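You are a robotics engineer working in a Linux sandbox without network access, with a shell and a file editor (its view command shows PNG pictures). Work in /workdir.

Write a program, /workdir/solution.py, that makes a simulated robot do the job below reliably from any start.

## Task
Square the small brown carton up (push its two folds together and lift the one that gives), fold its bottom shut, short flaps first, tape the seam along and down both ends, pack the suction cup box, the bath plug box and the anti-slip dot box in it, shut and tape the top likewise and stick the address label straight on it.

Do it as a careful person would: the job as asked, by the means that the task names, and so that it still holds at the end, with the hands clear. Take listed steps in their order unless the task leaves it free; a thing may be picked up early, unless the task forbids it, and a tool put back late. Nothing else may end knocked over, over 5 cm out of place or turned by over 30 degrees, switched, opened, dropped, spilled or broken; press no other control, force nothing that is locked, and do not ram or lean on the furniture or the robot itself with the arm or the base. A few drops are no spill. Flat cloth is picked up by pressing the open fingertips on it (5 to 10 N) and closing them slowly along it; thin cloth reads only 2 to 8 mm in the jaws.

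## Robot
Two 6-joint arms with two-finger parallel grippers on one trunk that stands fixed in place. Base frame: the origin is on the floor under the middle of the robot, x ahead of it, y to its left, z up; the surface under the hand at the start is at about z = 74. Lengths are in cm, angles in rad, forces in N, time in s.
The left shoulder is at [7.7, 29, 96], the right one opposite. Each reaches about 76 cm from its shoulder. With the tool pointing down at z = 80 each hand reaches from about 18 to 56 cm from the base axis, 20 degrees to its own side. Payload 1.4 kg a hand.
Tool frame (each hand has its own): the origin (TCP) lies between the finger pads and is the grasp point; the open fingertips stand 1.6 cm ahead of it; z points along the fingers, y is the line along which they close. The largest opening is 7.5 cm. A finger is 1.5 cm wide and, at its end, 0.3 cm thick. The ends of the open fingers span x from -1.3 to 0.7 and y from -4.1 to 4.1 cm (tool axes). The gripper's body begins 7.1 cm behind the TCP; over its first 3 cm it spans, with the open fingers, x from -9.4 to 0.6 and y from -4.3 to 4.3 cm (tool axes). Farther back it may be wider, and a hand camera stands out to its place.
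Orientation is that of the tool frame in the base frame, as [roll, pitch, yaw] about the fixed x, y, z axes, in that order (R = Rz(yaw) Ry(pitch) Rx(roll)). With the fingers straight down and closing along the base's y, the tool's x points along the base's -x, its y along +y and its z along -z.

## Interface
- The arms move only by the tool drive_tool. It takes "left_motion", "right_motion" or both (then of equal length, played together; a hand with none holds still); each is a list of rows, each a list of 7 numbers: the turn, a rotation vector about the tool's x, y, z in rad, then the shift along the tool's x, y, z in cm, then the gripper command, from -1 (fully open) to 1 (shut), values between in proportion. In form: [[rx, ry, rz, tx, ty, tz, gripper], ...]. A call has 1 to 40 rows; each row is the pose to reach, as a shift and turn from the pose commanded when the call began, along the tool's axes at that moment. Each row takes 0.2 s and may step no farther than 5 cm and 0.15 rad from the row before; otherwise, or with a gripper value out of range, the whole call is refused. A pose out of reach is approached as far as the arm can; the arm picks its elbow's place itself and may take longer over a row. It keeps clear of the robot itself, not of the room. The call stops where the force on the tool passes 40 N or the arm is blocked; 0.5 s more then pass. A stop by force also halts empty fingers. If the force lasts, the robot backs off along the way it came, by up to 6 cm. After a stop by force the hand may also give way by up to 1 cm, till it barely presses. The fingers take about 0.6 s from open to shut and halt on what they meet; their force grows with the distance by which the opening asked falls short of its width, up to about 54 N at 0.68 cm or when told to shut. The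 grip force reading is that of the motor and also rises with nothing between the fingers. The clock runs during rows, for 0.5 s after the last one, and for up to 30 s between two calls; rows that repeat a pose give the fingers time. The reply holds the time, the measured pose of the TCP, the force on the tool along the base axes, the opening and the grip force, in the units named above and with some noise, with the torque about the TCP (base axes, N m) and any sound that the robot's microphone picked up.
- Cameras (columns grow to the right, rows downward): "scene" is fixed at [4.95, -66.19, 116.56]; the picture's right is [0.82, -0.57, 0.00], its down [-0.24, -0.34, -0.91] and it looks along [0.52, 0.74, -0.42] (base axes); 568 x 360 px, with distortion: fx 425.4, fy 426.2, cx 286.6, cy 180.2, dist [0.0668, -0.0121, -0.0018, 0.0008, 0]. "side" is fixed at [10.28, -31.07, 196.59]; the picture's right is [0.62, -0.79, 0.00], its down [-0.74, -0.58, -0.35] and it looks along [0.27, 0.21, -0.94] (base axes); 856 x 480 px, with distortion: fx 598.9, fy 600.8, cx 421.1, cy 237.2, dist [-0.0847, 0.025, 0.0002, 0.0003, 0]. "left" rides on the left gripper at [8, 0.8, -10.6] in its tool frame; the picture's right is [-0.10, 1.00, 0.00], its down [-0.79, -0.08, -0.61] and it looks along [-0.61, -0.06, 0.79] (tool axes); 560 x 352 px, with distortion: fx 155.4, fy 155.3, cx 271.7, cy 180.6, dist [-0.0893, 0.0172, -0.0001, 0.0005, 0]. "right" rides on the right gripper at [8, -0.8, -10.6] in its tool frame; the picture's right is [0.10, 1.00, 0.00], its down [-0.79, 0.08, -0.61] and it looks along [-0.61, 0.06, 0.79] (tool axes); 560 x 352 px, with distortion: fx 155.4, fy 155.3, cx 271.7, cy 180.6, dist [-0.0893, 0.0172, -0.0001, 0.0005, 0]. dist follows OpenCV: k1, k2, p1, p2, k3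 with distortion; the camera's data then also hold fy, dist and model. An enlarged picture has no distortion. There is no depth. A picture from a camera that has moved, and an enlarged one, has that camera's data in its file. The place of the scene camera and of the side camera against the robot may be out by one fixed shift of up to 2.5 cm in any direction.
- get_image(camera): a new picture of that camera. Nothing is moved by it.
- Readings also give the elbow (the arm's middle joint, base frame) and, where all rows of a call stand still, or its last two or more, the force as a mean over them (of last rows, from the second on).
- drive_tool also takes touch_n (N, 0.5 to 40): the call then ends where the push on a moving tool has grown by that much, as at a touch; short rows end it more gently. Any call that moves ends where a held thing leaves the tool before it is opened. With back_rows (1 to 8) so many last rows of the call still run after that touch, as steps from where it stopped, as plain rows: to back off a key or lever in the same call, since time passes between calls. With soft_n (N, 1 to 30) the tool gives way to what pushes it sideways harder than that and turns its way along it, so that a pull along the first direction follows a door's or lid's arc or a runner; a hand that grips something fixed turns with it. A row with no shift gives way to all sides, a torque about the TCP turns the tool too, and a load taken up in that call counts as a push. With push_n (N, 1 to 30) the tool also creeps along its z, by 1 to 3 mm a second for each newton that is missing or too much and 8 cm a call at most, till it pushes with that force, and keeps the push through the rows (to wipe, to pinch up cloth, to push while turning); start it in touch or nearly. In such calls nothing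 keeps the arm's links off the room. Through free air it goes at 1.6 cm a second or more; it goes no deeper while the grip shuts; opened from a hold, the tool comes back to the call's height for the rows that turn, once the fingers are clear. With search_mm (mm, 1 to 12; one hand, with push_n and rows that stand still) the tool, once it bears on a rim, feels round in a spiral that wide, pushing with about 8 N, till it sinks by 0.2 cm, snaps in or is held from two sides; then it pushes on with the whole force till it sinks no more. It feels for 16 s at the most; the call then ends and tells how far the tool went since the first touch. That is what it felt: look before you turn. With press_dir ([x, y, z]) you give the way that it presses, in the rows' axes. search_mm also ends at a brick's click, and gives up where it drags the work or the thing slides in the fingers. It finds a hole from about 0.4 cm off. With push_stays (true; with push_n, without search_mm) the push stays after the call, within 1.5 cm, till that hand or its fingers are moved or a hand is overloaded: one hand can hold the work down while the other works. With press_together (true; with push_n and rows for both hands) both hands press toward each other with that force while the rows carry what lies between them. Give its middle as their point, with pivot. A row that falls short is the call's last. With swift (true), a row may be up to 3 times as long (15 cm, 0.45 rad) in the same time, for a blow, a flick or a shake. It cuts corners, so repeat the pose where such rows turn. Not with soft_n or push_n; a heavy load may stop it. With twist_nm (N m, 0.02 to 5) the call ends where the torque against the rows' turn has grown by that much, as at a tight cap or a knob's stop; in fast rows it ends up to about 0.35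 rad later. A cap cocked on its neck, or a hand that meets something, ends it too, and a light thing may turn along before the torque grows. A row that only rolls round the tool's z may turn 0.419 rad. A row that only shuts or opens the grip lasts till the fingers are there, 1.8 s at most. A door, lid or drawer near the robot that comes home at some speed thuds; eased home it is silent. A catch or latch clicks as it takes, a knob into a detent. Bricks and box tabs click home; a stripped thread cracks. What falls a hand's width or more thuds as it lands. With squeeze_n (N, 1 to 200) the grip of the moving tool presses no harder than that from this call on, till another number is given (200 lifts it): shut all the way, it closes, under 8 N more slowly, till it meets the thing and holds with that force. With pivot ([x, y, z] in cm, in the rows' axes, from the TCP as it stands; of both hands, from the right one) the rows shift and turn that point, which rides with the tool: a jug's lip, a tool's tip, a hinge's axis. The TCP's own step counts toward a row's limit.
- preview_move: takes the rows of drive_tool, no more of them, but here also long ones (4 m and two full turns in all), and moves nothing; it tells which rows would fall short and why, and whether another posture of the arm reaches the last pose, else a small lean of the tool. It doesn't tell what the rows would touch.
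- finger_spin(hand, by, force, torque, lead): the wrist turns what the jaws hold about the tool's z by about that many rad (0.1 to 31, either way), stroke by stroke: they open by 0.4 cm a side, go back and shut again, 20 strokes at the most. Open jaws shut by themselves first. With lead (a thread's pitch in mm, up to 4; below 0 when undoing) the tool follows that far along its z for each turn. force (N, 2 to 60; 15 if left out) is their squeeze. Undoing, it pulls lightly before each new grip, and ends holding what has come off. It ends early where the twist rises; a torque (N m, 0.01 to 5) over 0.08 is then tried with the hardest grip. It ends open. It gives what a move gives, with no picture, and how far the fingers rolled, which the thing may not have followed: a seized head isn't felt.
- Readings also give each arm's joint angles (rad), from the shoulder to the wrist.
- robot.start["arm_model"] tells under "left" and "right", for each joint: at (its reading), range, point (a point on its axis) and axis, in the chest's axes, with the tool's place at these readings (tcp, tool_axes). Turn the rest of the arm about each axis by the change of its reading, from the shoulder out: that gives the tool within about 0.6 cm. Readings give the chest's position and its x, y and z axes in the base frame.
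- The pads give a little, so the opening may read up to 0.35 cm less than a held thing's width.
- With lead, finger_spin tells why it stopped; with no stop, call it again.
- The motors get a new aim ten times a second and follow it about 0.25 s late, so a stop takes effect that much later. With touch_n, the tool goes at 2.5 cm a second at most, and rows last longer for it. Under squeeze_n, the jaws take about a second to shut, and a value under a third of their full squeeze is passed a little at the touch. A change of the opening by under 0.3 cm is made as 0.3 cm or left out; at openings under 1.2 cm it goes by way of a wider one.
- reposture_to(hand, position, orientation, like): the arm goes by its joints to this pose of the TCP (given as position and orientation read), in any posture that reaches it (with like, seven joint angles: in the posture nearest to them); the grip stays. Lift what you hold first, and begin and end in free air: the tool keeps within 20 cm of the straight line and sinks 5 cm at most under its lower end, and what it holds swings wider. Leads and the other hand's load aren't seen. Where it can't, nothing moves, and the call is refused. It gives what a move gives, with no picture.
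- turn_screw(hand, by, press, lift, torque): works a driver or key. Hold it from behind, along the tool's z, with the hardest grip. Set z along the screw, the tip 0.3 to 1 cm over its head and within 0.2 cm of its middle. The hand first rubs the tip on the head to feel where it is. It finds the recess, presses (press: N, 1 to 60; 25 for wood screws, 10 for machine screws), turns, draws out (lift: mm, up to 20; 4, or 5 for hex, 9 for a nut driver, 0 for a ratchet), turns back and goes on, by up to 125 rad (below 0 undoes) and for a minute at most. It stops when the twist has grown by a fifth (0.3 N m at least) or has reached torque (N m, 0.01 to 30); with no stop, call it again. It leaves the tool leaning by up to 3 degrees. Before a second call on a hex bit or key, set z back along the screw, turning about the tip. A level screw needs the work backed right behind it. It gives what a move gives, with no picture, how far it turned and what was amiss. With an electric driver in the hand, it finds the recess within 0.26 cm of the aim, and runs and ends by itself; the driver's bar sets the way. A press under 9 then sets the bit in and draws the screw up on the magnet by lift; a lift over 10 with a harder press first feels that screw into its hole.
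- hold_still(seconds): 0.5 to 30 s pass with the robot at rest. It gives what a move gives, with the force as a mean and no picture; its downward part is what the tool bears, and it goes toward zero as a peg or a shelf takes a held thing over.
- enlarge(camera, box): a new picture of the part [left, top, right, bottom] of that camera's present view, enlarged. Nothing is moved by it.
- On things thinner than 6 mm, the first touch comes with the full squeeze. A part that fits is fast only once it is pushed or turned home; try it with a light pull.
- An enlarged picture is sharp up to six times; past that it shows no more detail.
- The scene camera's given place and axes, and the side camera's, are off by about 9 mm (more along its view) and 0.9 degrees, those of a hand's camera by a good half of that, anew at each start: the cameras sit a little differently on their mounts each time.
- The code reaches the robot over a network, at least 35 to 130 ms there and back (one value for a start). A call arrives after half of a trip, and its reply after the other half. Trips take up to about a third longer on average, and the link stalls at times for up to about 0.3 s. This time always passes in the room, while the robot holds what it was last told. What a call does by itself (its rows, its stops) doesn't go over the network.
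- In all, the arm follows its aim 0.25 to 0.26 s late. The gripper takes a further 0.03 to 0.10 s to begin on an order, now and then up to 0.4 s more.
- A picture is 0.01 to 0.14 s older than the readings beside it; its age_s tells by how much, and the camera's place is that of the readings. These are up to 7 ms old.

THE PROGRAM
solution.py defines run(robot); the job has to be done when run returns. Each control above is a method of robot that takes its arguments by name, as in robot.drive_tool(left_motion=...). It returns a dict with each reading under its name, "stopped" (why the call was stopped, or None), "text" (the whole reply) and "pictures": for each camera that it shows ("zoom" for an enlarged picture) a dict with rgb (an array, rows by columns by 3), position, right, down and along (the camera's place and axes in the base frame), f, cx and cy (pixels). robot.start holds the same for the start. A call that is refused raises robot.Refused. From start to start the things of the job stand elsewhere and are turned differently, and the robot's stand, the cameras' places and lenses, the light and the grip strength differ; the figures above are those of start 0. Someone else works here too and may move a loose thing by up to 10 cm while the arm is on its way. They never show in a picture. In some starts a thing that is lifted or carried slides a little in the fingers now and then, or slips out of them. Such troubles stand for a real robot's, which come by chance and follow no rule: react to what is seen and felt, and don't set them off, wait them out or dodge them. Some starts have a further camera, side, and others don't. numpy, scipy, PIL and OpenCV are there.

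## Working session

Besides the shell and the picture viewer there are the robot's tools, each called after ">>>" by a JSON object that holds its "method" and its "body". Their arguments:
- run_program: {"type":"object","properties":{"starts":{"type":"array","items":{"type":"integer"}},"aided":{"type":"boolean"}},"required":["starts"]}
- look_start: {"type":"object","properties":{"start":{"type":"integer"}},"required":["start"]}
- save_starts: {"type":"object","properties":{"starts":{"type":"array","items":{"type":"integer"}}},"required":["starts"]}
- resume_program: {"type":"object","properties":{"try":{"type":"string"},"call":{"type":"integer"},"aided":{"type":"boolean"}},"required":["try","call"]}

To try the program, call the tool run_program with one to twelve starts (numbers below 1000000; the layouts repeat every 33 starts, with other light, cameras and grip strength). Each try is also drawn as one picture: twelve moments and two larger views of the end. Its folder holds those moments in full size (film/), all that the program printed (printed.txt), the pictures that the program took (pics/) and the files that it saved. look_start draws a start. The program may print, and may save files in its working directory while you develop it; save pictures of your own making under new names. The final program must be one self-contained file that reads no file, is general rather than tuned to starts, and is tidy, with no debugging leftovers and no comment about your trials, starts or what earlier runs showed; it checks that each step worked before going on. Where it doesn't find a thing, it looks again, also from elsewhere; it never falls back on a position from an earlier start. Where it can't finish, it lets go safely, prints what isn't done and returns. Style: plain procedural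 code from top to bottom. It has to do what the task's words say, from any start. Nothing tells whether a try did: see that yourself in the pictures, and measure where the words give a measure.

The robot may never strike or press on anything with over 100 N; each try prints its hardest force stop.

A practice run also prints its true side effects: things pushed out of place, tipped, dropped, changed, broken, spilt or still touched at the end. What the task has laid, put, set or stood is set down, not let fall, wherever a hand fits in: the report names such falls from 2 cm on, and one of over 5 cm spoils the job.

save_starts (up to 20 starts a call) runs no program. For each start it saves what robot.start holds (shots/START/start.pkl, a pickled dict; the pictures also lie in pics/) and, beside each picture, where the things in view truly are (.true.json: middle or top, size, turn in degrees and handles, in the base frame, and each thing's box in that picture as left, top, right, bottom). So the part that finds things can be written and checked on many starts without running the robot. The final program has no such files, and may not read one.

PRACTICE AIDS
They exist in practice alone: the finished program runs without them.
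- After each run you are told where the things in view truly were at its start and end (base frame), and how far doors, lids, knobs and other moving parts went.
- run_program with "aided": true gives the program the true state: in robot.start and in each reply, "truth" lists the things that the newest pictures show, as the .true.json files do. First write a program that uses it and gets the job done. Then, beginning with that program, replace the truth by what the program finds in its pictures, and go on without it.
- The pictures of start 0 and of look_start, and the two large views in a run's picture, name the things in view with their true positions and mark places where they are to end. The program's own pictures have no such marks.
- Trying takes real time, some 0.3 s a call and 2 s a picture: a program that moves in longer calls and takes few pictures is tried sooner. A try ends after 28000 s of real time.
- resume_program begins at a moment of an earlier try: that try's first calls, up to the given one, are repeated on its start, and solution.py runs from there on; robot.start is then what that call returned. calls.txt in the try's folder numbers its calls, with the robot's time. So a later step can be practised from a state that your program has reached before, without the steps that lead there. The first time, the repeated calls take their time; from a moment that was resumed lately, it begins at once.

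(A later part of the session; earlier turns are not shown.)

```bash
cd /workdir && cat src/60_tape.py src/80_job.py exp/all.py
```

```text
# ---------------------------------------------------------------- taping
# The gun's foot: origin under the middle of the roll as it lies, x toward the nose, z along the roll's axis.

ROLLER, ROLLER_RADIUS = vec(10.55, -5.86, 2.9), 1.15
TAPE_DOWN = 5.0  # the tape goes so far down the ends
END = LONG / 2 + CARD + ROLLER_RADIUS
RUN = ((-END - 3.5, -TAPE_DOWN, 0), (-END, ROLLER_RADIUS, 0), (-3, ROLLER_RADIUS, 0), (2, ROLLER_RADIUS, -20), (8, ROLLER_RADIUS, -48),
       (END, 0, -48), (END, -TAPE_DOWN, -48), (END + 2, -TAPE_DOWN, -25), (END + 7, -TAPE_DOWN, -18))  # the roller's places and the gun's tilt
CENTRE_OF_WEIGHT, GUN_WEIGHT, HANDLE_WIDE = vec(-1.5, -1, 2.9), 4.5, 2.1
GUN_BALLS = np.array([(10.4, -5.6, z, 1.3) for z in (-1.4, 1.4)] + [(8, -4.3, z, 1.6) for z in (-1.2, 1.2)] + [(5.5, -3, 0, 2.7)]
                     + [(3.4 * cos(a), 3.4 * sin(a), z, 2.1) for a in range(0, 360, 45) for z in (-0.8, 0.8)]
                     + [(x, -2.8, 0, 1.8) for x in (-8, -11, -14, -17)]) + (0, 0, 2.9, 0)


def gun_shape(numbers):
    G = on_table(numbers, 2.9)
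    roll = ring(shifted(G, UP * 0.12), 3.7, 5.35, 4.7, "tape") + ring(shifted(G, UP * 2.5), 0, 3.7, 0.1, "steel blue")
    handle = block(G @ frame(None, (-12.37, -2.7, 0)), (12.85, 1.85, 3), "steel blue")
    return roll + [handle, (*handle[:2], ""), block(G, (10, 10, 5.8)), block(G @ frame(None, (7, -3.8, 0)), (9.5, 6.5, 5.8))]


def gun_grip(way, lean, x=-8.0):
    """Tool pose on the gun's handle; the hand's camera is over the roll (way 1) or away from it (way -1)."""
    return tool((x, -2.8, 2.4), (sin(lean), 0, -cos(lean)), (way, 0, 0))


WORKING_GRIP = gun_grip(1, 10)
GUN_LOAD = outline("gun", inv(WORKING_GRIP))


def shift_gun(robot, places):
    keys = [key for key in product((1, -1), range(-20, 71, 10), (-8.5, -11, -14, -17)) if handle_room(gun_grip(*key)) > 0.3]
    shift(robot, "gun", [("right", gun_grip(way, lean, x), (x + 8.5) / 2 - abs(lean - 15) / 60) for way, lean, x in keys], places)


def handle_room(grip):
    """How far the open fingers of a grip stay from the gun's roll."""
    fingers = FINGER_BALLS.copy()
    fingers[:, 1] = (fingers[:, 1] + 3) * FINGER_SIDES
    points = at(grip, fingers[:, :3])
    return (np.maximum(np.linalg.norm(points[:, :2], axis=1) - 5.4, points[:, 2] - 5.5) - fingers[:, 3]).min()


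def gun_fits(place, far):
    """How far the lying gun stays from other things and within the table's edges."""
    return min(distances(outline("gun", on_table(place)), far).min(), over_table(place) - 6)


def fetch_gun(robot):
    """Take the gun in the grip for taping; if it lies wrong for that, turn it on the table first."""
    look(robot, "gun")
    far, beside_it, lying = room("gun"), room("gun", "table"), numbers_of("gun")
    if grip_room("right", "gun", lying, WORKING_GRIP, far) < 0.4:
        places = []
        for place in map(np.array, product(range(12, 64, 3), range(-66, 0, 3), range(-90, 151, 10))):
            from_carton = np.hypot(*(numbers_of("carton")[:2] - place[:2]))
            if from_carton > 22 and over_table(place) > 7 and grip_room("right", "gun", place, WORKING_GRIP, far) > 0.7 and gun_fits(place, beside_it) > 1.2:
                way = np.linalg.norm(vec(*(place - lying)[:2], wrap(place[2] - lying[2]) / 5))
                places.append((place, min(gun_fits(place, beside_it), 3.0) / 2 + min(from_carton, 32) / 6 - way / 20))
        shift_gun(robot, places)
    take(robot, "right", "gun", WORKING_GRIP)


def return_gun(robot):
    """Lay the gun back where it was at first."""
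    look(robot, "gun")
    far, home = room("gun", "table"), S["gun's place"]
    for _ in range(3):
        off = numbers_of("gun") - home
        if np.hypot(*off[:2]) < 2.5 and abs(wrap(off[2])) < 14:
            return
        offs = [vec(*off) for off in product((0, -1, 1), (0, -1, 1), (0, -8, 8))]
        shift_gun(robot, [(home + off, min(2.0, gun_fits(home + off, far)) - np.linalg.norm(off / vec(1, 1, 8)) / 3) for off in offs])
    raise Failed("the gun is not back in its place")


def seam_frame(C):
    """Origin in the middle of the shut flaps, x along the seam to the left, z up."""
    along = C[:3, 1] * np.sign(C[1, 1])
    return frame(turn(UP, yaw_of(along)), at(C, (0, 0, (HIGH + CARD) / 2)))


def rolling(B, along, height, tilt):
    """The gun with its roller's axis at a place in the seam's frame; tilt 0 has the nose down, more has it forward."""
    x, y = vec(sin(tilt), 0, -cos(tilt)), vec(-cos(tilt), 0, -sin(tilt))
    R = np.column_stack([x, y, cross(x, y)])
    return B @ frame(R, vec(along, 0, height) - R @ ROLLER)


def straddle(B, hold, height):
    along, lean, sign = hold
    return B @ tool((along, 0, height), (-sin(lean), 0, -cos(lean)), (sign, 0, 0), TIP)


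def plan_straddle(B, near):
    """The worth and the hold of the best way for the left hand to keep both flaps shut while the tape is begun."""
    far, options = fixtures("gun"), [(-9.0, None)]
    gun = balls("right", rolling(B, 0, ROLLER_RADIUS, 0) @ WORKING_GRIP, 2.2, GUN_LOAD)
    for hold in product((6, 8), range(0, 51, 10), (1, -1)):
        spare = min(margin("left", straddle(B, hold, 7), far, near, 7.5), margin("left", straddle(B, hold, 0), far, None, 5))
        if spare > 0:
            options.append((min(spare, 1.5, between(gun, balls("left", straddle(B, hold, 0), 5)) / 2) - hold[1] / 100, hold))
    return max(options)


def taping_room(C, theta):
    """The room to spare for both hands while a seam is taped."""
    B, far, near = seam_frame(C), fixtures("gun"), packed(carton_blocks(C, theta, [90] * 4))
    spare = min(margin("right", rolling(B, *key) @ WORKING_GRIP, far, None, 2.2, load=GUN_LOAD) for key in RUN)
    return spare if spare < 0 else min(spare, plan_straddle(B, near)[0], plan_beside(B, near)[0])


def beside(B, hold, height):
    """The left hand's two fingertips on the far flap, clear of the gun's lane."""
    along, out, sign, splay, lean = hold
    return B @ tool((along, -out, height), (-sin(lean), sin(splay) * cos(lean), -cos(splay) * cos(lean)), (0, sign, 0), TIP)


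def plan_beside(B, near):
    """The room to spare and the hold beside the lane that keeps farthest from the gun's run and the room."""
    far, options = fixtures("gun"), []
    right = np.vstack([balls("right", rolling(B, *key) @ WORKING_GRIP, 2.2, GUN_LOAD) for key in RUN[2:]])
    for hold in [(along, out, sign, splay, lean) for along in (0, 3, 6) for out in (5, 6) for sign in (1, -1) for splay in (15, 30, 45) for lean in (0, 15, 30, 45)]:
        T = beside(B, hold, 0)
        spare = margin("left", T, far, near, 0.0)
        if spare > 0.3:
            spare = min(spare + 0.5, margin("left", beside(B, hold, 4), far, near, 0.0) + 0.5, between(right, balls("left", T, 0.0)), 2.0)
            options.append((spare - hold[1] / 3 - (hold[3] + hold[4]) / 100, spare, hold))
    return max(options, default=(0, -9, None))[1:]


def hold_flaps(robot):
    """Press both long flaps shut with the left hand; gives its hold."""
    B = seam_frame(carton()[0])
    hold = plan_straddle(B, packed(carton_blocks(*carton(), [90] * 4)))[1]
    log("! straddle", hold, float(taping_room(*carton())))  #DEV
    if hold is None:
        raise Failed("the seam is out of reach")
    travel(robot, "left", straddle(B, hold, 7), OPEN)
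    confirm(robot, "carton")
    B, sprung = seam_frame(carton()[0]), numbers_of("carton").copy()
    move(robot, "left", straddle(B, hold, 4), bearing("left", straddle(B, hold, 2.5), -UP * 8), cm=1)
    aside = B[:3, 1] * at(inv(B) @ S["pose"]["left"], TIP)[1]
    drive(robot, {"left": line(S["aim"]["left"], bearing("left", straddle(B, hold, 0), -UP * 15 - 2 * aside), least=8)}, {"left": gap_command(4.8)})
    log("  straddle at", at(inv(B) @ S["pose"]["left"], TIP))  #DEV
    numbers_of("carton")[LONG_FLAPS] = 90
    look(robot, "carton", [carton_but(FLAPS.start + side, 45) for side in (FAR, NEAR)], free=())
    if numbers_of("carton")[LONG_FLAPS].min() < 70 or abs(at(inv(B) @ S["pose"]["left"], TIP)[2]) > 1.3:
        move(robot, "left", straddle(B, hold, 1), straddle(B, hold, 8))
        numbers_of("carton")[:] = sprung
        raise Failed("the long flaps do not shut")
    return hold


def run_gun(robot, hold):
    """Run the gun up the right end, along the seam and down the left end, while the left hand holds the carton.

    Tells by the sounds whether the tape came off in one piece."""
    r, B = ROLLER_RADIUS, seam_frame(carton()[0])
    S["B"] = B  #DEV
    second_hold = plan_beside(B, packed(carton_blocks(*carton(), [90] * 4)))[1]
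    if second_hold is None:
        raise Failed("the seam is out of reach")

    def roll(*keys, cm=1.0):
        """Take the roller through places along and above the seam, each with a tilt and the forces there; gives where it has got to."""
        move(robot, "right", *[carrying("right", rolling(B, *key[:3]), B[:3, 0] * key[3] + UP * key[4], ROLLER) for key in keys], cm=cm, rad=0.08)
        gun_state(robot, keys[-1])  #DEV
        return at(inv(B) @ S["pose"]["right"] @ inv(grip_of("right")), ROLLER)

    def tear_off(along, tilt):
        S["heard"].clear()
        for height in (6, 10, 14):
            roll((along, height, tilt, 0, 0), cm=2)
            if "snap" in S["heard"]:
                break

    def give_up(reason):
        roll((-END - 3.5, 0, 0, 0, 0))
        tear_off(-END - 3.5, 0)
        move(robot, "left", straddle(B, hold, 1), straddle(B, hold, 8))
        numbers_of("carton")[LONG_FLAPS] = 55
        raise Failed(reason)

    travel(robot, "right", carrying("right", rolling(B, *RUN[0])))
    see_grip(robot, "right")
    checkpoint(robot, "ready%d" % S["lower flaps"])  #DEV
    sag = np.clip(-TAPE_DOWN - roll((-END - 1, -TAPE_DOWN, 0, 0, 0))[2], -1, 1)
    S["heard"].clear()
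    roll((-END, sag - TAPE_DOWN, 0, 7, 0))
    S["heard"] = [sound for sound in S["heard"] if sound == "rip"]
    sag = np.clip(-2.8 - roll((-END, -2.8, 0, 6.5, 0))[2], -1, 1.5)
    on_wall = roll((-END, sag - 1.2, 0, 6, 0), (-END, sag - 1, 0, 3, 0), cm=0.7)[0]
    if "rip" not in S["heard"] or on_wall > 2.2 - END:
        give_up("the tape does not catch")
    for pull in np.arange(0, 14, 0.7):
        along, _, height = roll((-END, sag - 0.4, 0, 2.8, pull))
        if height > 0.6 * r and along > on_wall + 0.55 or height > 1.8 * r:
            break
    if roll((r + 0.7 - END, r, 0, 1 + pull / 2, -3), (3 - END, r, 0, 2, -7), (-3, r, 0, 2, -7))[0] < -8:
        give_up("the roller does not get over the edge")
    snap(robot, "top", at(B, (-8, 0, -3)), 14)  #DEV
    move(robot, "left", straddle(B, hold, 1), straddle(B, hold, 7))
    travel(robot, "left", beside(B, second_hold, 4), SHUT)
    move(robot, "left", beside(B, second_hold, 0), bearing("left", beside(B, second_hold, 0), -UP * 12), cm=1)
    roll((2, r, -20, 0, -7), (8, r, -48, 0, -7))
    roll((END - 2, r, -48, 0, -6), (END - 1, r, -48, 0, -4))
    for pull in range(12):
        if roll((END - 0.5, r, -48, pull, -4))[2] < 0.4:
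            break
    move(robot, "left", bearing("left", beside(B, second_hold, 0), -UP * 15 + B[:3, 0] * 3))
    roll((END + 0.3, -0.8, -48, 0, 0), (END, -1.2, -48, -2, 0), (END, -2, -48, -6, -1), (END, -3.5, -48, -6, -1), cm=0.7)
    whole = "snap" not in S["heard"]
    for pull in range(12):
        if roll((END, -TAPE_DOWN, -48, -6, -pull), cm=0.7)[2] < 0.6 - TAPE_DOWN:
            break
    snap(robot, "down", at(B, (8, 0, 0)), 25)  #DEV
    roll((END + 0.5, -TAPE_DOWN, -48, 0, 0))
    roll(*[(END + 0.8 + (tilt + 48) / 22, -TAPE_DOWN, tilt, 0, 0) for tilt in (-38, -28, -18)], (*RUN[-1], 0, 0))
    tear_off(END + 7, -10)
    move(robot, "left", beside(B, second_hold, 0), beside(B, second_hold, 4))
    return whole


def tape_seam(robot):
    whole = run_gun(robot, hold_flaps(robot))
    set_down(robot, "right", S["held"]["right"]["numbers"])
    look(robot, "carton", [carton_but(LONG_FLAPS, angles) for angles in ((55, 55), (90, 55), (55, 90))])
    lane = at(seam_frame(carton()[0]), [(x, y, 0.2) for x in range(-10, 11) for y in (-0.8, 0.8)])
    if not whole or numbers_of("carton")[LONG_FLAPS].min() < 75 or max(shows(robot, "tape", lane), default=1) < 0.5:
        raise Failed("the tape does not hold the seam")
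# ---------------------------------------------------------------- the job
# Each kind of work on the standing carton has a function that tells how much room there is to spare for it.

BEST_PLACE = vec(42, -8, 46)  # x, y and turn of a standing carton that both arms reach most easily


def short_flap_room(C, theta):
    return plan_short_flaps(C, theta)[0] + 0.3


def closing_room(C, theta):
    spare = taping_room(C, theta)
    return spare if spare < 0 else min(spare, plan_long_flaps(C, theta)[0] + 0.3)


def packing_room(C, _):
    return plan_stowing(C)[0]


PACKING_NEEDS = [packing_room, short_flap_room, closing_room]


def work_places(needs):
    """The best few places for the standing carton, with a liking each that grows with the count of coming needs met."""
    theta, others, found = np.clip(carton()[1], 86, 110), fixtures("table"), []
    places = [vec(*place) for place in product(range(32, 57, 2), range(-22, 29, 2), range(4, 71, 6))]
    places.sort(key=lambda place: np.linalg.norm((place - BEST_PLACE) / vec(1, 1.5, 3)))
    for count in range(len(needs), 0, -1):
        fitting = []
        for place in places:
            if len(fitting) < 10 and over_table(place) > 8.5 and all(np.abs((place - known) / vec(1, 1, 3)).sum() > 3 for known, liking in fitting if liking > 2 * count - 1.4):
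                C = resting(place, STANDING, theta)
                spare = min(1.0, (over_table(place) - 8) / 3, (carton_clearance(C, theta, others) - 1) / 2)
                for need in needs[:count][::-1]:
                    spare = min(spare, need(C, theta)) if spare > 0.1 else 0
                fitting += [(place, 2 * (count - 1 + spare))] * int(spare > 0.1)
        found += fitting
    log("! places", len(found), *["%s %.1f" % f for f in sorted(found, key=lambda pair: -pair[1])[:2]])  #DEV
    return sorted(found, key=lambda pair: -pair[1])


def make_workable(robot, needs):
    """Stand the carton where the first of its coming needs is met, and if possible the others."""
    look(robot, "carton")
    for least in (0, -0.2, -0.3, -0.3):
        C, theta = carton()
        if C[2, 2] > 0.5 and over_table(C[:3, 3]) > 6 and needs[0](C, theta) > least:
            return
        places = work_places(needs)
        if not places:
            raise Failed("there is no place for the carton")
        (slide_carton if C[2, 2] > 0.5 and numbers_of("carton")[LONG_FLAPS].max() > 33 else carry_by_flap)(robot, places)
    raise Failed("the carton does not stand within reach")


def shut_short_flaps(robot):
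    make_workable(robot, [short_flap_room, closing_room])
    fold_short_flaps(robot)


def shut_long_flaps(robot):
    make_workable(robot, [closing_room])
    fold_long_flaps(robot)


def tape(robot):
    if "right" not in S["held"]:
        make_workable(robot, [taping_room])
        fetch_gun(robot)
    tape_seam(robot)


def lay_down(robot):
    """Lay the carton on its side once its bottom is taped."""
    if not S["lower flaps"]:
        S["lower flaps"], numbers_of("carton")[THETA:] = 90, (180 - carton()[1], 0, 0, 0, 0, UPSIDE_DOWN)
    look(robot, "carton")
    if carton()[0][2, 2] < -0.5:
        topple_carton(robot, work_places(PACKING_NEEDS))
    if carton()[0][2, 2] < -0.5:
        raise Failed("the carton fell back")


def clear_hands(robot):
    for hand in HANDS:
        free_hand(robot, hand)


def steps():
    """The job's steps: what each does, its function and that function's arguments."""
    def shutting(end):
        return [("fold the short %s flaps" % end, shut_short_flaps), ("fold the long %s flaps" % end, shut_long_flaps), ("tape the %s" % end, tape)]

    return [("find the things", survey), ("square the carton up", square_up), *shutting("bottom"), ("turn the carton over", lay_down),
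            *[("pack the %s" % name, pack_box, name) for name in PACKING], *shutting("top"),
            ("put the tape gun back", return_gun), ("take the label", take_label), ("stick the label on", stick_label), ("take the hands clear", clear_hands)]


def free_hand(robot, hand):
    if hand in S["held"] and lost(hand):
        release(robot, hand, 7.5)
    withdraw(robot, hand)
    if hand in S["held"]:
        set_down(robot, hand, S["held"][hand]["numbers"])
    park(robot, hand, standing(other(hand)))


def recover(robot):
    """Get the hands empty and clear after a step went wrong, and see how that left the carton."""
    for action in (lambda: free_hand(robot, "right"), lambda: free_hand(robot, "left"), lambda: look(robot, "carton", carton_guesses())):
        try:
            action()
        except Exception as trouble:
            print("Could not get clear: %s." % trouble)
            log("!! recover", told(trouble))  #DEV


def carry_out(robot, todo):
    """Do the steps in turn, each with a few tries; gives those that are left."""
    for done, (title, step, *arguments) in enumerate(todo):
        begin_step(robot, title)  #DEV
        for _ in range(4):
            try:
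                step(robot, *arguments)
                break
            except Exception as trouble:
                print("Could not %s: %s." % (title, trouble))
                log("!! FAILED", title, told(trouble))  #DEV
                recover(robot)
        else:
            return todo[done:]
    return []
def experiment(robot):
    if not RESUME and not DRY and int(robot.start["pictures"]["scene"]["rgb"].sum()) % 2:
        robot.start = dict(robot.start, pictures={k: v for k, v in robot.start["pictures"].items() if k != "side"}); log("! NO SIDE")
    left = carry_out(robot, steps()[S.get("step", 0):])
    log("! LEFT", [s[0] for s in left][:1])
```

```bash
cd /workdir && cat src/35_survey.py && sed -n '/^def drag_carton/,/^def /p' src/38_square.py
```

```text
# ---------------------------------------------------------------- finding things

TABLE_SIZE = vec(55.2, 123.6)
DRAWINGS = [(22.9, y) for y in (15, 5, -5, -15)] + [(14, y) for y in (15, 5, -5)] + [(5, y) for y in (11.3, 8.7, -8.7, -11.3)]
LOOKOUTS = (((27, 24, 104), (15, 6, -30), 0), ((31, 10, 104), (12, -14, -30), 70), ((39, 20, 104), (10, -8, -30), -70))
CAMERA, GAZE = vec(8, 0, -10.6), unit((-0.25, 0, 1))  # in the tool's frame, where the camera is and where it sees past the fingers
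PLACE_SPREAD = (2, 2, 10)
MIRROR = np.diag([1.0, -1.0, 1.0, 1.0])


def top_shape(numbers):
    return [block(on_table(numbers, -0.1), (*TABLE_SIZE, 0.2), "cool grey")]


def table_shape(numbers):
    return [block(on_table(numbers, -10), (300, 300, 20))]


def walls_shape(numbers):
    """The table stands in a corner, and a door's lever stands out from the left wall."""
    return [block(on_table(numbers) @ frame(None, middle), size) for middle, size in
            (((TABLE_SIZE[0] / 2 + 11.5, 0, 0), (20, 300, 200)), ((0, TABLE_SIZE[1] / 2 + 11.5, 0), (300, 20, 200)), ((-43, 66, 28), (22, 18, 6)))]


def leaflet_face(numbers):
    return on_table(numbers) @ frame(turn((0, 1, 0), -61), (-9.65, 0, 0))


def leaflet_shape(numbers):
    return [block(leaflet_face(numbers) @ frame(None, (15.1, 0, -0.15)), (30.2, 42, 0.3), "white")]


def roll_shape(numbers):
    return ring(on_table(numbers, 2.4), 3.8, 5.4, 4.8, "brown") + [block(on_table(numbers, 2.4), (10, 10, 4.8))]


def paper_shape(numbers):
    return [block(on_table(numbers, 1.2), (30, 14, 2.4), "card")]


def over_table(places):
    """How far places lie within the table's edges."""
    return (TABLE_SIZE / 2 - np.abs(at(inv(on_table(numbers_of("table"))), places)[..., :2])).min(axis=-1)


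def carton_outline(numbers):
    """One block round the carton, up to its lowest upper flap."""
    corners = np.array([at(T, CORNERS * half) for T, half, _ in carton_shape(numbers)])
    low, high = corners.min(axis=(0, 1)), corners.max(axis=(0, 1))
    if abs(numbers[TILT] - STANDING) < 1:
        high[2] = max(corners[2::3, :, 2].max(axis=1).min(), corners[0, :, 2].max())
    return [block(frame(None, (low + high) / 2), high - low, "card")]


def best_fit(views, name, shape, guesses, spread=PLACE_SPREAD):
    """Fit a thing from each of some guesses, which come with a worth each, and keep the best."""
    tried, most = [], max(worth for worth, _ in guesses)
    for worth, numbers in guesses:
        if worth >= most - 0.35 * abs(most):
            add_thing(name, shape, numbers)
            fit(views, {name: spread}, (14, 9, 6, 4, 3))
            tried.append(dict(S["things"][name], worth=worth))
    S["things"][name] = max(tried, key=lambda thing: thing["worth"] / 2 + quality(thing))
    return S["things"][name]


def quality(thing):
    return thing["share"] * thing["count"] / (thing["count"] + 20)


def well_seen(name):
    thing = S["things"][name]
    return thing["share"] > (0.55 if name == "carton" else 0.4) and (thing["count"] > 25 or quality(thing) > 0.33) and thing["doubt"][:2].max() < 0.3


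def recognise(views):
    """Find all the things on the table, and with them how the cameras and the arms truly stand."""
    zero, flat = np.zeros(3), vec(0, 0, 0, 2, 0, 0, 0, 0, LYING)
    S.update({"things": {}, "lower flaps": 0, "first corner": None})
    flat[:3] = search(views, carton_outline(flat), (42, 0), 40, range(-90, 90, 6))[0][1]
    add_thing("carton", carton_shape, flat)
    fit(views, {"carton": (3, 3, 6, 0, 0, 0, 0, 0, 0)}, (36, 26, 18, 12, 8, 5, 4), True)
    drawings = [block(leaflet_face(zero) @ frame(None, (x, y, 0)), (5.5, 6.5, 0.1), "brown") for x, y in DRAWINGS]
    best_fit(views, "leaflet", leaflet_shape, search(views, drawings, flat, 50, range(-75, 76, 3))[:1], (1, 1, 2))
    L, yaw = on_table(numbers_of("leaflet")), numbers_of("leaflet")[2]
    best_fit(views, "table", top_shape, search(views, top_shape(zero), at(L, (-17.6, 3, 0)), 2, yaw + np.arange(-4, 5))[:1], (1, 1, 3))
    table = numbers_of("table")
    add_thing("table", table_shape, table)
    add_thing("walls", walls_shape, table)
    wanted = [("paper", paper_shape, range(0, 180, 6)), ("gun", gun_shape, range(0, 360, 6)), ("feeder", feeder_shape, range(-70, 71, 10))]
    wanted += [(name, goods_shape(name), range(0, 180, 15)) for name in GOODS] + [(name, roll_shape, [0]) for name in ("roll", "other roll")]
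    for name, shape, yaws in wanted:
        best_fit(views, name, shape, search(views, shape(zero), table, 62, table[2] + np.array(yaws), room("table")))
    spreads = {name: np.r_[PLACE_SPREAD, 0 * thing["numbers"][3:]] for name, thing in S["things"].items() if thing.get("share", 0) > 0.25}
    fit(views, spreads, (20, 14, 9, 6, 4, 3, 3), True)
    for hand in HANDS:
        set_skew(hand, skew_for(hand, *np.split(S["cameras"][hand]["numbers"][6:], [6])))


def snapshot(robot, camera):
    """A camera's view since the last move."""
    if camera not in S["views"]:
        S["views"][camera] = make_view(camera, note(robot.get_image(camera=camera))["pictures"][camera])
    return S["views"][camera]


def views_of(robot, point):
    """The views of the fixed cameras and of those on the hands that face a point."""
    return [snapshot(robot, camera) for camera in S["cameras"] if camera not in HANDS or unit(at(inv(S["pose"][camera]), point) - CAMERA) @ GAZE > 0.4]


def middle_of(name):
    """The middle of a thing and how far it reaches from there."""
    corners = np.vstack([at(T, CORNERS * half) for T, half, _ in coloured(name)])
    middle = (corners.min(axis=0) + corners.max(axis=0)) / 2
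    return middle, np.linalg.norm(corners - middle, axis=1).max()


def peer(robot, hands, middle, size, liking, left_out=None):
    """Take the hand that suits best to where its camera sees round a point, along a direction that a function likes; gives that view."""
    blocks, options = room(), []
    for hand, R, distance in product(hands, leanings(60), (17 + size, 22 + 1.4 * size, 30 + 1.4 * size)):
        T = frame(R, middle - R @ (CAMERA + GAZE * distance))
        if slack(hand, T) > 0.1:
            options.append((liking(R @ GAZE) - 0.08 * np.abs(reached(hand, T) - reached(hand, S["pose"][hand])).sum() - distance / 50, hand, T))
    for _, hand, T in sorted(options, key=lambda option: -option[0]):
        clear = spare_room(balls(hand, T, 7.5), blocks, standing(other(hand))).min() > 4
        if clear and first_hit(at(T, CAMERA), middle[None], room(left_out))[1][0] > np.linalg.norm(middle - at(T, CAMERA)):
            travel(robot, hand, T)
            return [snapshot(robot, hand)]
    return []


def new_view(robot, hands, name, views):
    """Add to the views one of a thing from a new side."""
    middle, size = middle_of(name)
    known = [unit(middle - view["T"][:3, 3]) for view in views if np.linalg.norm(middle - view["T"][:3, 3]) < 32 + 1.5 * size]
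    views += peer(robot, hands, middle, size, lambda gaze: min([np.linalg.norm(gaze - way) for way in known] + [0.8]), name)


def survey(robot):
    """Look the table over from above, then its things from nearer by."""
    views = [make_view(camera, picture) for camera, picture in robot.start["pictures"].items()]
    for point, way, roll in LOOKOUTS:
        left = tool(point, way, (-1, 0, -1)) @ frame(turn(UP, roll))
        right = shifted(MIRROR @ left @ MIRROR, (0, -12, 0))
        drive(robot, {hand: joint_path(hand, S["aim"][hand], T) for hand, T in zip(HANDS, (left, right))})
        views += [snapshot(robot, camera) for camera in (HANDS if roll else S["cameras"])]
    for hand in HANDS:
        seat_camera(hand, views)
    recognise(views)
    for hand, name in (("right", "gun"), ("left", "feeder"), ("left", "carton"), ("left", "bath plug box"), ("right", "carton"), ("right", "gun")):
        new_view(robot, [hand], name, views)
    recognise(views)
    S["gun's place"] = numbers_of("gun").copy()
    keep_look(robot, "survey", views)  #DEV


def locate(views, name, believed, reach):
    """Find a thing in the views within reach of where it is believed to be."""
    shape, plain = S["things"][name]["shape"], np.r_[0, 0, 0, believed[3:]]
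    if name == "carton":
        loose = (14 if abs(believed[TILT] - STANDING) < 1 else 4) * np.r_[1, 1, believed[SHORT_FLAPS] < 80]
        pattern, yaws, spread = carton_outline(plain), range(-40, 41, 8), (*PLACE_SPREAD, 1 if S["lower flaps"] else 6, *loose, 0)
    else:
        pattern, yaws, spread = shape(plain), range(-90, 90, 15) if name in GOODS else range(-60, 61, 6), PLACE_SPREAD
    guesses = [(worth, np.r_[place, believed[3:]]) for worth, place in search(views, pattern, believed, reach, believed[2] + np.array(yaws))[:4]]
    return best_fit(views, name, shape, guesses + [(guesses[0][0], believed)], spread)


def carton_guesses():
    """Other ways in which the carton may have come to be."""
    if abs(numbers_of("carton")[TILT] - STANDING) < 1:
        flaps = [*product((0, 55), repeat=2), (90, 90)] if numbers_of("carton")[SHORT_FLAPS].min() > 80 else []
        return [carton_but(LONG_FLAPS, angles) for angles in flaps] + [carton_but(TILT, LYING)]
    return [carton_but(THETA, theta) for theta in (2, 25, 50, 75) if not S["lower flaps"]] + [carton_but(TILT, tilt) for tilt in (STANDING, LYING, UPSIDE_DOWN)[:2 + (S["lower flaps"] > 0)]]


def look(robot, name, others=(), free=HANDS):
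    """See where a thing is now, if need be from elsewhere with the free hands; it may also be as other sets of numbers say."""
    before = S["things"][name]
    views = views_of(robot, middle_of(name)[0])
    for reach in (13, 14, 20, 30, 45):
        found = [locate(views, name, numbers, reach) for numbers in (before["numbers"], *others)]
        S["things"][name] = max(found, key=lambda thing: quality(thing) + 0.03 * (thing is found[0]))
        keep_look(robot, name, views, before, found)  #DEV
        if well_seen(name):
            return
        S["things"][name] = before
        if not free:
            return
        others = carton_guesses() if name == "carton" and reach > 13 else others
        new_view(robot, [hand for hand in free if hand not in S["load"]], name, views)
    raise Failed("the %s is not to be seen" % name)


def stayed(robot, name):
    """Whether a thing is still where the hands are about to take it."""
    aims, before = dict(S["aim"]), numbers_of(name)
    look(robot, name)
    if np.linalg.norm((numbers_of(name) - before)[PLACE] * vec(1, 1, middle_of(name)[1] / 60)) > 1.5:
        return False
    if any(S["aim"][hand] is not aims[hand] for hand in HANDS):
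        travel_both(robot, aims, S["grip"])
    return True


def confirm(robot, name):
    if not stayed(robot, name):
        raise Failed("the %s was moved" % name)


def shows(robot, kind, points):
    """For each camera that can see some points, the share of them that has a colour."""
    seen = []
    for view in views_of(robot, points.mean(axis=0)):
        colours, shown = colours_at(view, project(view, points))
        shown &= first_hit(view["T"][:3, 3], points, packed([part for name in S["things"] for part in coloured(name)]))[1] > np.linalg.norm(points - view["T"][:3, 3], axis=1) - 1
        if shown.sum() > len(points) / 3:
            seen.append(likeness(colours[shown], kind).mean())
    log("  shows", kind, np.round(seen, 2))  #DEV
    return seen
def drag_carton(robot, place):
    """Press the fingertips of both hands on the flat carton and slide it to a place."""
    here, far, presses, above = numbers_of("carton")[PLACE].copy(), fixtures("table"), {}, 3.5 + WIDE * sin(carton()[1])

    def pressing(press, t, height=0.0):
        return tip_at(at(on_table(here + (place - here) * t, height), press[0]), press[1])

    for hand in HANDS:
        options = [((x, y * np.sign(ARM_BASE[hand][1]), 1.2), R) for x in (0, -8, 8) for y in (13, 8) for R in leanings(45)]
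        presses[hand] = max(options, key=lambda press: min(1.5, *[margin(hand, pressing(press, t), far) for t in (0, 1)]) - press[1][2, 2] + abs(press[0][1]) / 10 - abs(press[0][0]) / 40)
    log("! drag", *[np.r_[p[0][:2], p[1][:, 2].round(1)] for p in presses.values()])  #DEV
    clear_away(robot, [bulk(resting(here + (place - here) * t, LYING, 2), 2) for t in (0.3, 0.65, 1)])
    travel_both(robot, {hand: pressing(presses[hand], 0, above) for hand in HANDS}, dict.fromkeys(HANDS, SHUT))
    confirm(robot, "carton")
    paths = []
    for hand, press in presses.items():
        pull = 3 * unit(pressing(press, 1, 1e-6)[:3, 3] - pressing(press, 0)[:3, 3])
        paths.append([pressing(press, 0)] + [bearing(hand, pressing(press, t), pull * (t > 0) - UP * 9) for t in np.linspace(0, 1.1, 12)] + [pressing(press, 1.1, above)])
    move_both(robot, *paths, cm=1.2)
    unmoved, numbers_of("carton")[PLACE] = numbers_of("carton").copy(), place
    look(robot, "carton", [unmoved])


def lift_fold(robot):
```

```bash
cd /workdir && cat plan.py && cat lab.py | head -80 && sed -n 1,40p src/10_carton.py
```

```text
# kinematic dry run of the whole job on modelled layouts: plan.py 0,1,2 [v]
exec(open('/workdir/lab.py').read())
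from multiprocessing import Pool
class Mock:
    class Refused(Exception): pass
    n=0; t=0; truth={}
    def rep(s,P=None):
        o=dict(text='',stopped=None,time=s.t)
        for h in HANDS:
            A=(P or {}).get(h,S['sent'][h]); o[h+'_position']=A[:3,3]; o[h+'_orientation']=Rotation.from_matrix(A[:3,:3]).as_euler('xyz'); o[h+'_ft_force']=[0,0,0]; o[h+'_finger_gap']=max(s.width.get(h,.3),(1-S['grip'][h])*3.75)
        return o
    def drive_tool(s,**k):
        s.n+=1; P={}
        for h in HANDS:
            rows=k.get(h+'_motion')
            if rows is None: continue
            bad=0
            for r in rows:
                P[h]=S['sent'][h]@frame(Rotation.from_rotvec(r[:3]).as_matrix(),r[3:6]); bad+=joints(h,P[h],AS_READ) is None
            if bad: log('!! out of reach',h,bad)
            n=len(rows)
        s.t+=n*.2+.6; S.setdefault('heard',[]).append('rip')
        return s.rep(P)
    def hold_still(s,seconds): s.t+=seconds; return s.rep()
def look(*a,**k): return 0.0
def nothing(*a,**k): return None,20,{}
survey=see_grip=snap=boxes_state=carton_state=tr=gun_state=checkpoint=state=print_=nothing
def shows(*a): return []
_take=take
def take(robot,hand,name,grip):
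    robot.width[hand]=handling(name)[0]; _take(robot,hand,name,grip)
_release=release
def release(robot,hand,gap):
    _release(robot,hand,gap); robot.width[hand]=.3
def stiff(f):
    def g(*args):
        global bearing
        b=bearing; bearing=lambda hand,T,*a: T
        try: return f(*args)
        finally: bearing=b
    return g
lift_fold,hold_flaps,run_gun=map(stiff,(lift_fold,hold_flaps,run_gun))
flap_state=nothing
_pf=push_flaps
def push_flaps(robot,pose,angles,forces): _pf(robot,pose,angles,dict(forces))
_aof=ahead_of_friction
def ahead_of_friction(hand,path):
    w=min(-1 if q is None else min((q-JOINT_LOW).min(),(JOINT_HIGH-q).min()) for T in path for q in [joints(hand,T)])
    if w<-0.03: log('!  beyond limit',hand,'%.2f'%w,[f.name for f in traceback.extract_stack()[-5:-2]])
    return _aof(hand,path)
def recover(robot):
    pickle.dump(plain_state(),open('/workdir/v/mock%d.pkl'%S['n'],'wb')); raise KeyboardInterrupt
def one(n):
    global print
    _LOG.clear(); set_room(n); S['heard']=[]; S['play']=dict.fromkeys(HANDS,0*JOINT_PLAY); S["gun's place"]=numbers_of('gun').copy(); r=Mock(); r.width={}; t0=time.time(); print=nothing
    for h in HANDS: S['aim'][h]=S['pose'][h]=S['sent'][h]=S['read'][h]=tool((30,ARM_BASE[h][1]*.7,104),-UP,(-1,0,0))
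    S['n']=n
    try: left=carry_out(r,steps()); res='OK' if not left else 'STOP '+left[0][0]
    except KeyboardInterrupt: res='STOP'
    except Exception: res='CRASH '+traceback.format_exc()[-500:]
    L=[l for l in _LOG if l.startswith('!' if len(sys.argv)>2 else ('!!','!  '))]
    L=list(dict.fromkeys(L))
    return re.sub(r'array|np\.float64| +(?= )|(?<=\[) ','','%d %s t%.0f cpu %.0f pinch %d pass %d gun %d'%(n,res,r.t,time.time()-t0,*[sum(l.startswith(k) for l in _LOG) for k in ('! pinch','! shift','! shift gun')])+''.join('\n   '+l[:200] for l in L))
if __name__=='__main__':
    N=range(32) if sys.argv[1]=='all' else [int(a) for a in sys.argv[1].split(',')]
    with Pool(2) as p:
        for o in p.imap(one,N): sys.stdout.write(o+'\n'); sys.stdout.flush()
# loads src + dev helpers for offline planning tests
import glob,os,pickle
os.environ['DRY']='1'
exec(compile("".join(open(f).read()+"\n\n" for f in sorted(glob.glob('/workdir/src/*.py')))+open('/workdir/dev.py').read(),'all','exec'))
from dump import truth
class Still:
    def __init__(s,n): s.start=pickle.load(open('/workdir/shots/%d/start.pkl'%n,'rb'))
def why(hand,T,far,near,gap,touching):
    q=joints(hand,T)
    if q is None: return 'reach'
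    B=balls(hand,T,gap); d=distances(B,far); n=distances(B[touching:],near) if near else np.array([9])
    return 'q%s far %.1f(%d) near %.1f(%d)'%(q.round(2),d.min(),d.argmin(),n.min(),n.argmin()+touching)
def set_room(n,only=None):
    begin(Still(n)); R=pickle.load(open('/workdir/v/rooms.pkl','rb'))[n]
    S['lower flaps']=0; S['first corner']=None; R['carton']=np.r_[R['carton'],LYING]
    for k,v in R.items():
        if only is None or k in only: add_thing(k,goods_shape(k) if k in GOODS else globals()[k.split()[-1]+'_shape'],v)
# ---------------------------------------------------------------- the things on the table
# A thing is a set of coloured blocks (pose, half sizes, colour) that depends on a few numbers, first of all x, y and turn.

TABLE = 74.0


def sin(degrees):
    return math.sin(math.radians(degrees))


def cos(degrees):
    return math.cos(math.radians(degrees))


def yaw_of(v):
    return math.degrees(math.atan2(v[1], v[0]))


def block(T, size, kind=""):
    return T, np.asarray(size, float) / 2, kind


def ring(T, inner, outer, height, kind):
    """A twelve-sided stand-in for a ring."""
    middle = frame(None, ((inner + 0.99 * outer) / 2, 0, 0))
    return [block(T @ frame(turn(UP, a)) @ middle, (0.99 * outer - inner, 0.53 * outer, height), kind) for a in range(0, 360, 30)]


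def on_table(numbers, height=0.0):
    return frame(turn(UP, numbers[2]), (numbers[0], numbers[1], TABLE + height))


def add_thing(name, shape, numbers):
    S["things"][name] = dict(shape=shape, numbers=np.array(numbers, float))


def numbers_of(name):
    return S["things"][name]["numbers"]
```

```bash
cd /workdir && cp -r src old/src_ctx15 && export OMP_NUM_THREADS=1 && cat k28.py && cat k29.py && grep -n "^GOODS" -A4 src/*.py && python k28.py 1,2,5,9,14,20,23,29 && ls -t v | head -3
```

```text
exec(open('/workdir/lab.py').read())
ims=[]
for n in map(int,sys.argv[1].split(',')):
    set_room(n); im=np.full((440,560,3),255,np.uint8); k=3.2
    px=lambda P: np.c_[280-np.atleast_2d(P)[:,1]*k,400-np.atleast_2d(P)[:,0]*k].astype(np.int32)
    def draw(blocks,col):
        for T,h,*_ in blocks: cv2.polylines(im,[cv2.convexHull(px(at(T,CORNERS*h)))],True,col,1)
    draw(top_shape(numbers_of('table')),(150,150,150)); draw(ROBOT_BLOCKS[:1],(0,0,0))
    for name in S['things']:
        if name not in('table','walls'): draw(parts_of(name),{'gun':(255,0,0),'carton':(0,100,200),'bath plug box':(0,200,200),'anti-slip dot box':(0,160,0),'suction cup box':(255,150,0)}.get(name,(80,80,80)))
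    for h in HANDS:
        for r in (1,50,70): cv2.circle(im,tuple(map(int,px(ARM_BASE[h])[0])),int(r*k),(200,200,255),1)
    cv2.putText(im,str(n),(5,20),0,.7,(0,0,0),2); ims.append(im)
while len(ims)%3: ims.append(im*0)
cv2.imwrite('v/m.jpg',np.vstack([np.hstack(ims[i:i+3]) for i in range(0,len(ims),3)]))
exec(open('/workdir/lab.py').read())
for n in map(int,sys.argv[1].split(',')):
    restore_state(pickle.load(open('/workdir/v/mock%d.pkl'%n,'rb')))
    far,bes,ly=room('gun'),room('gun','table'),numbers_of('gun')
    print(n,'gun',ly,'carton',numbers_of('carton')[:3],'table',numbers_of('table'))
    keys=[key for key in product((1, -1), range(-50, 81, 10), (-8.5, -11, -14, -17)) if handle_room(gun_grip(*key)) > 0.3]
    o=sorted([(round(float(grip_room('right','gun',ly,gun_grip(*k),far)),1),k) for k in keys],reverse=True)
    print(o[:8])
    places=[p for p in map(np.array, product(range(12, 64, 3), range(-66, 0, 3), range(-90, 151, 10))) if np.hypot(*(numbers_of("carton")[:2] - p[:2]))>22 and over_table(p)>7 and grip_room("right", "gun", p, WORKING_GRIP, far) > 0.7 and gun_fits(p, bes) > 1.2]
    print(len(places),places[:1],places[-1:])
    for w,k in o[:8]: print(k,max((round(float(grip_room('right','gun',p,gun_grip(*k),far)),1),tuple(p.tolist())) for p in places) if places else None,end=';')
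    print()
src/10_carton.py:45:GOODS = {"suction cup box": ("blue", (10, 5.2, 3.6)), "bath plug box": ("yellow", (7.5, 5.5, 3)), "anti-slip dot box": ("green", (13, 4.5, 2.6))}
src/10_carton.py-46-
src/10_carton.py-47-
src/10_carton.py-48-def goods_shape(name):
src/10_carton.py-49-    kind, size = GOODS[name]
m.jpg
mock23.pkl
mock9.pkl
```

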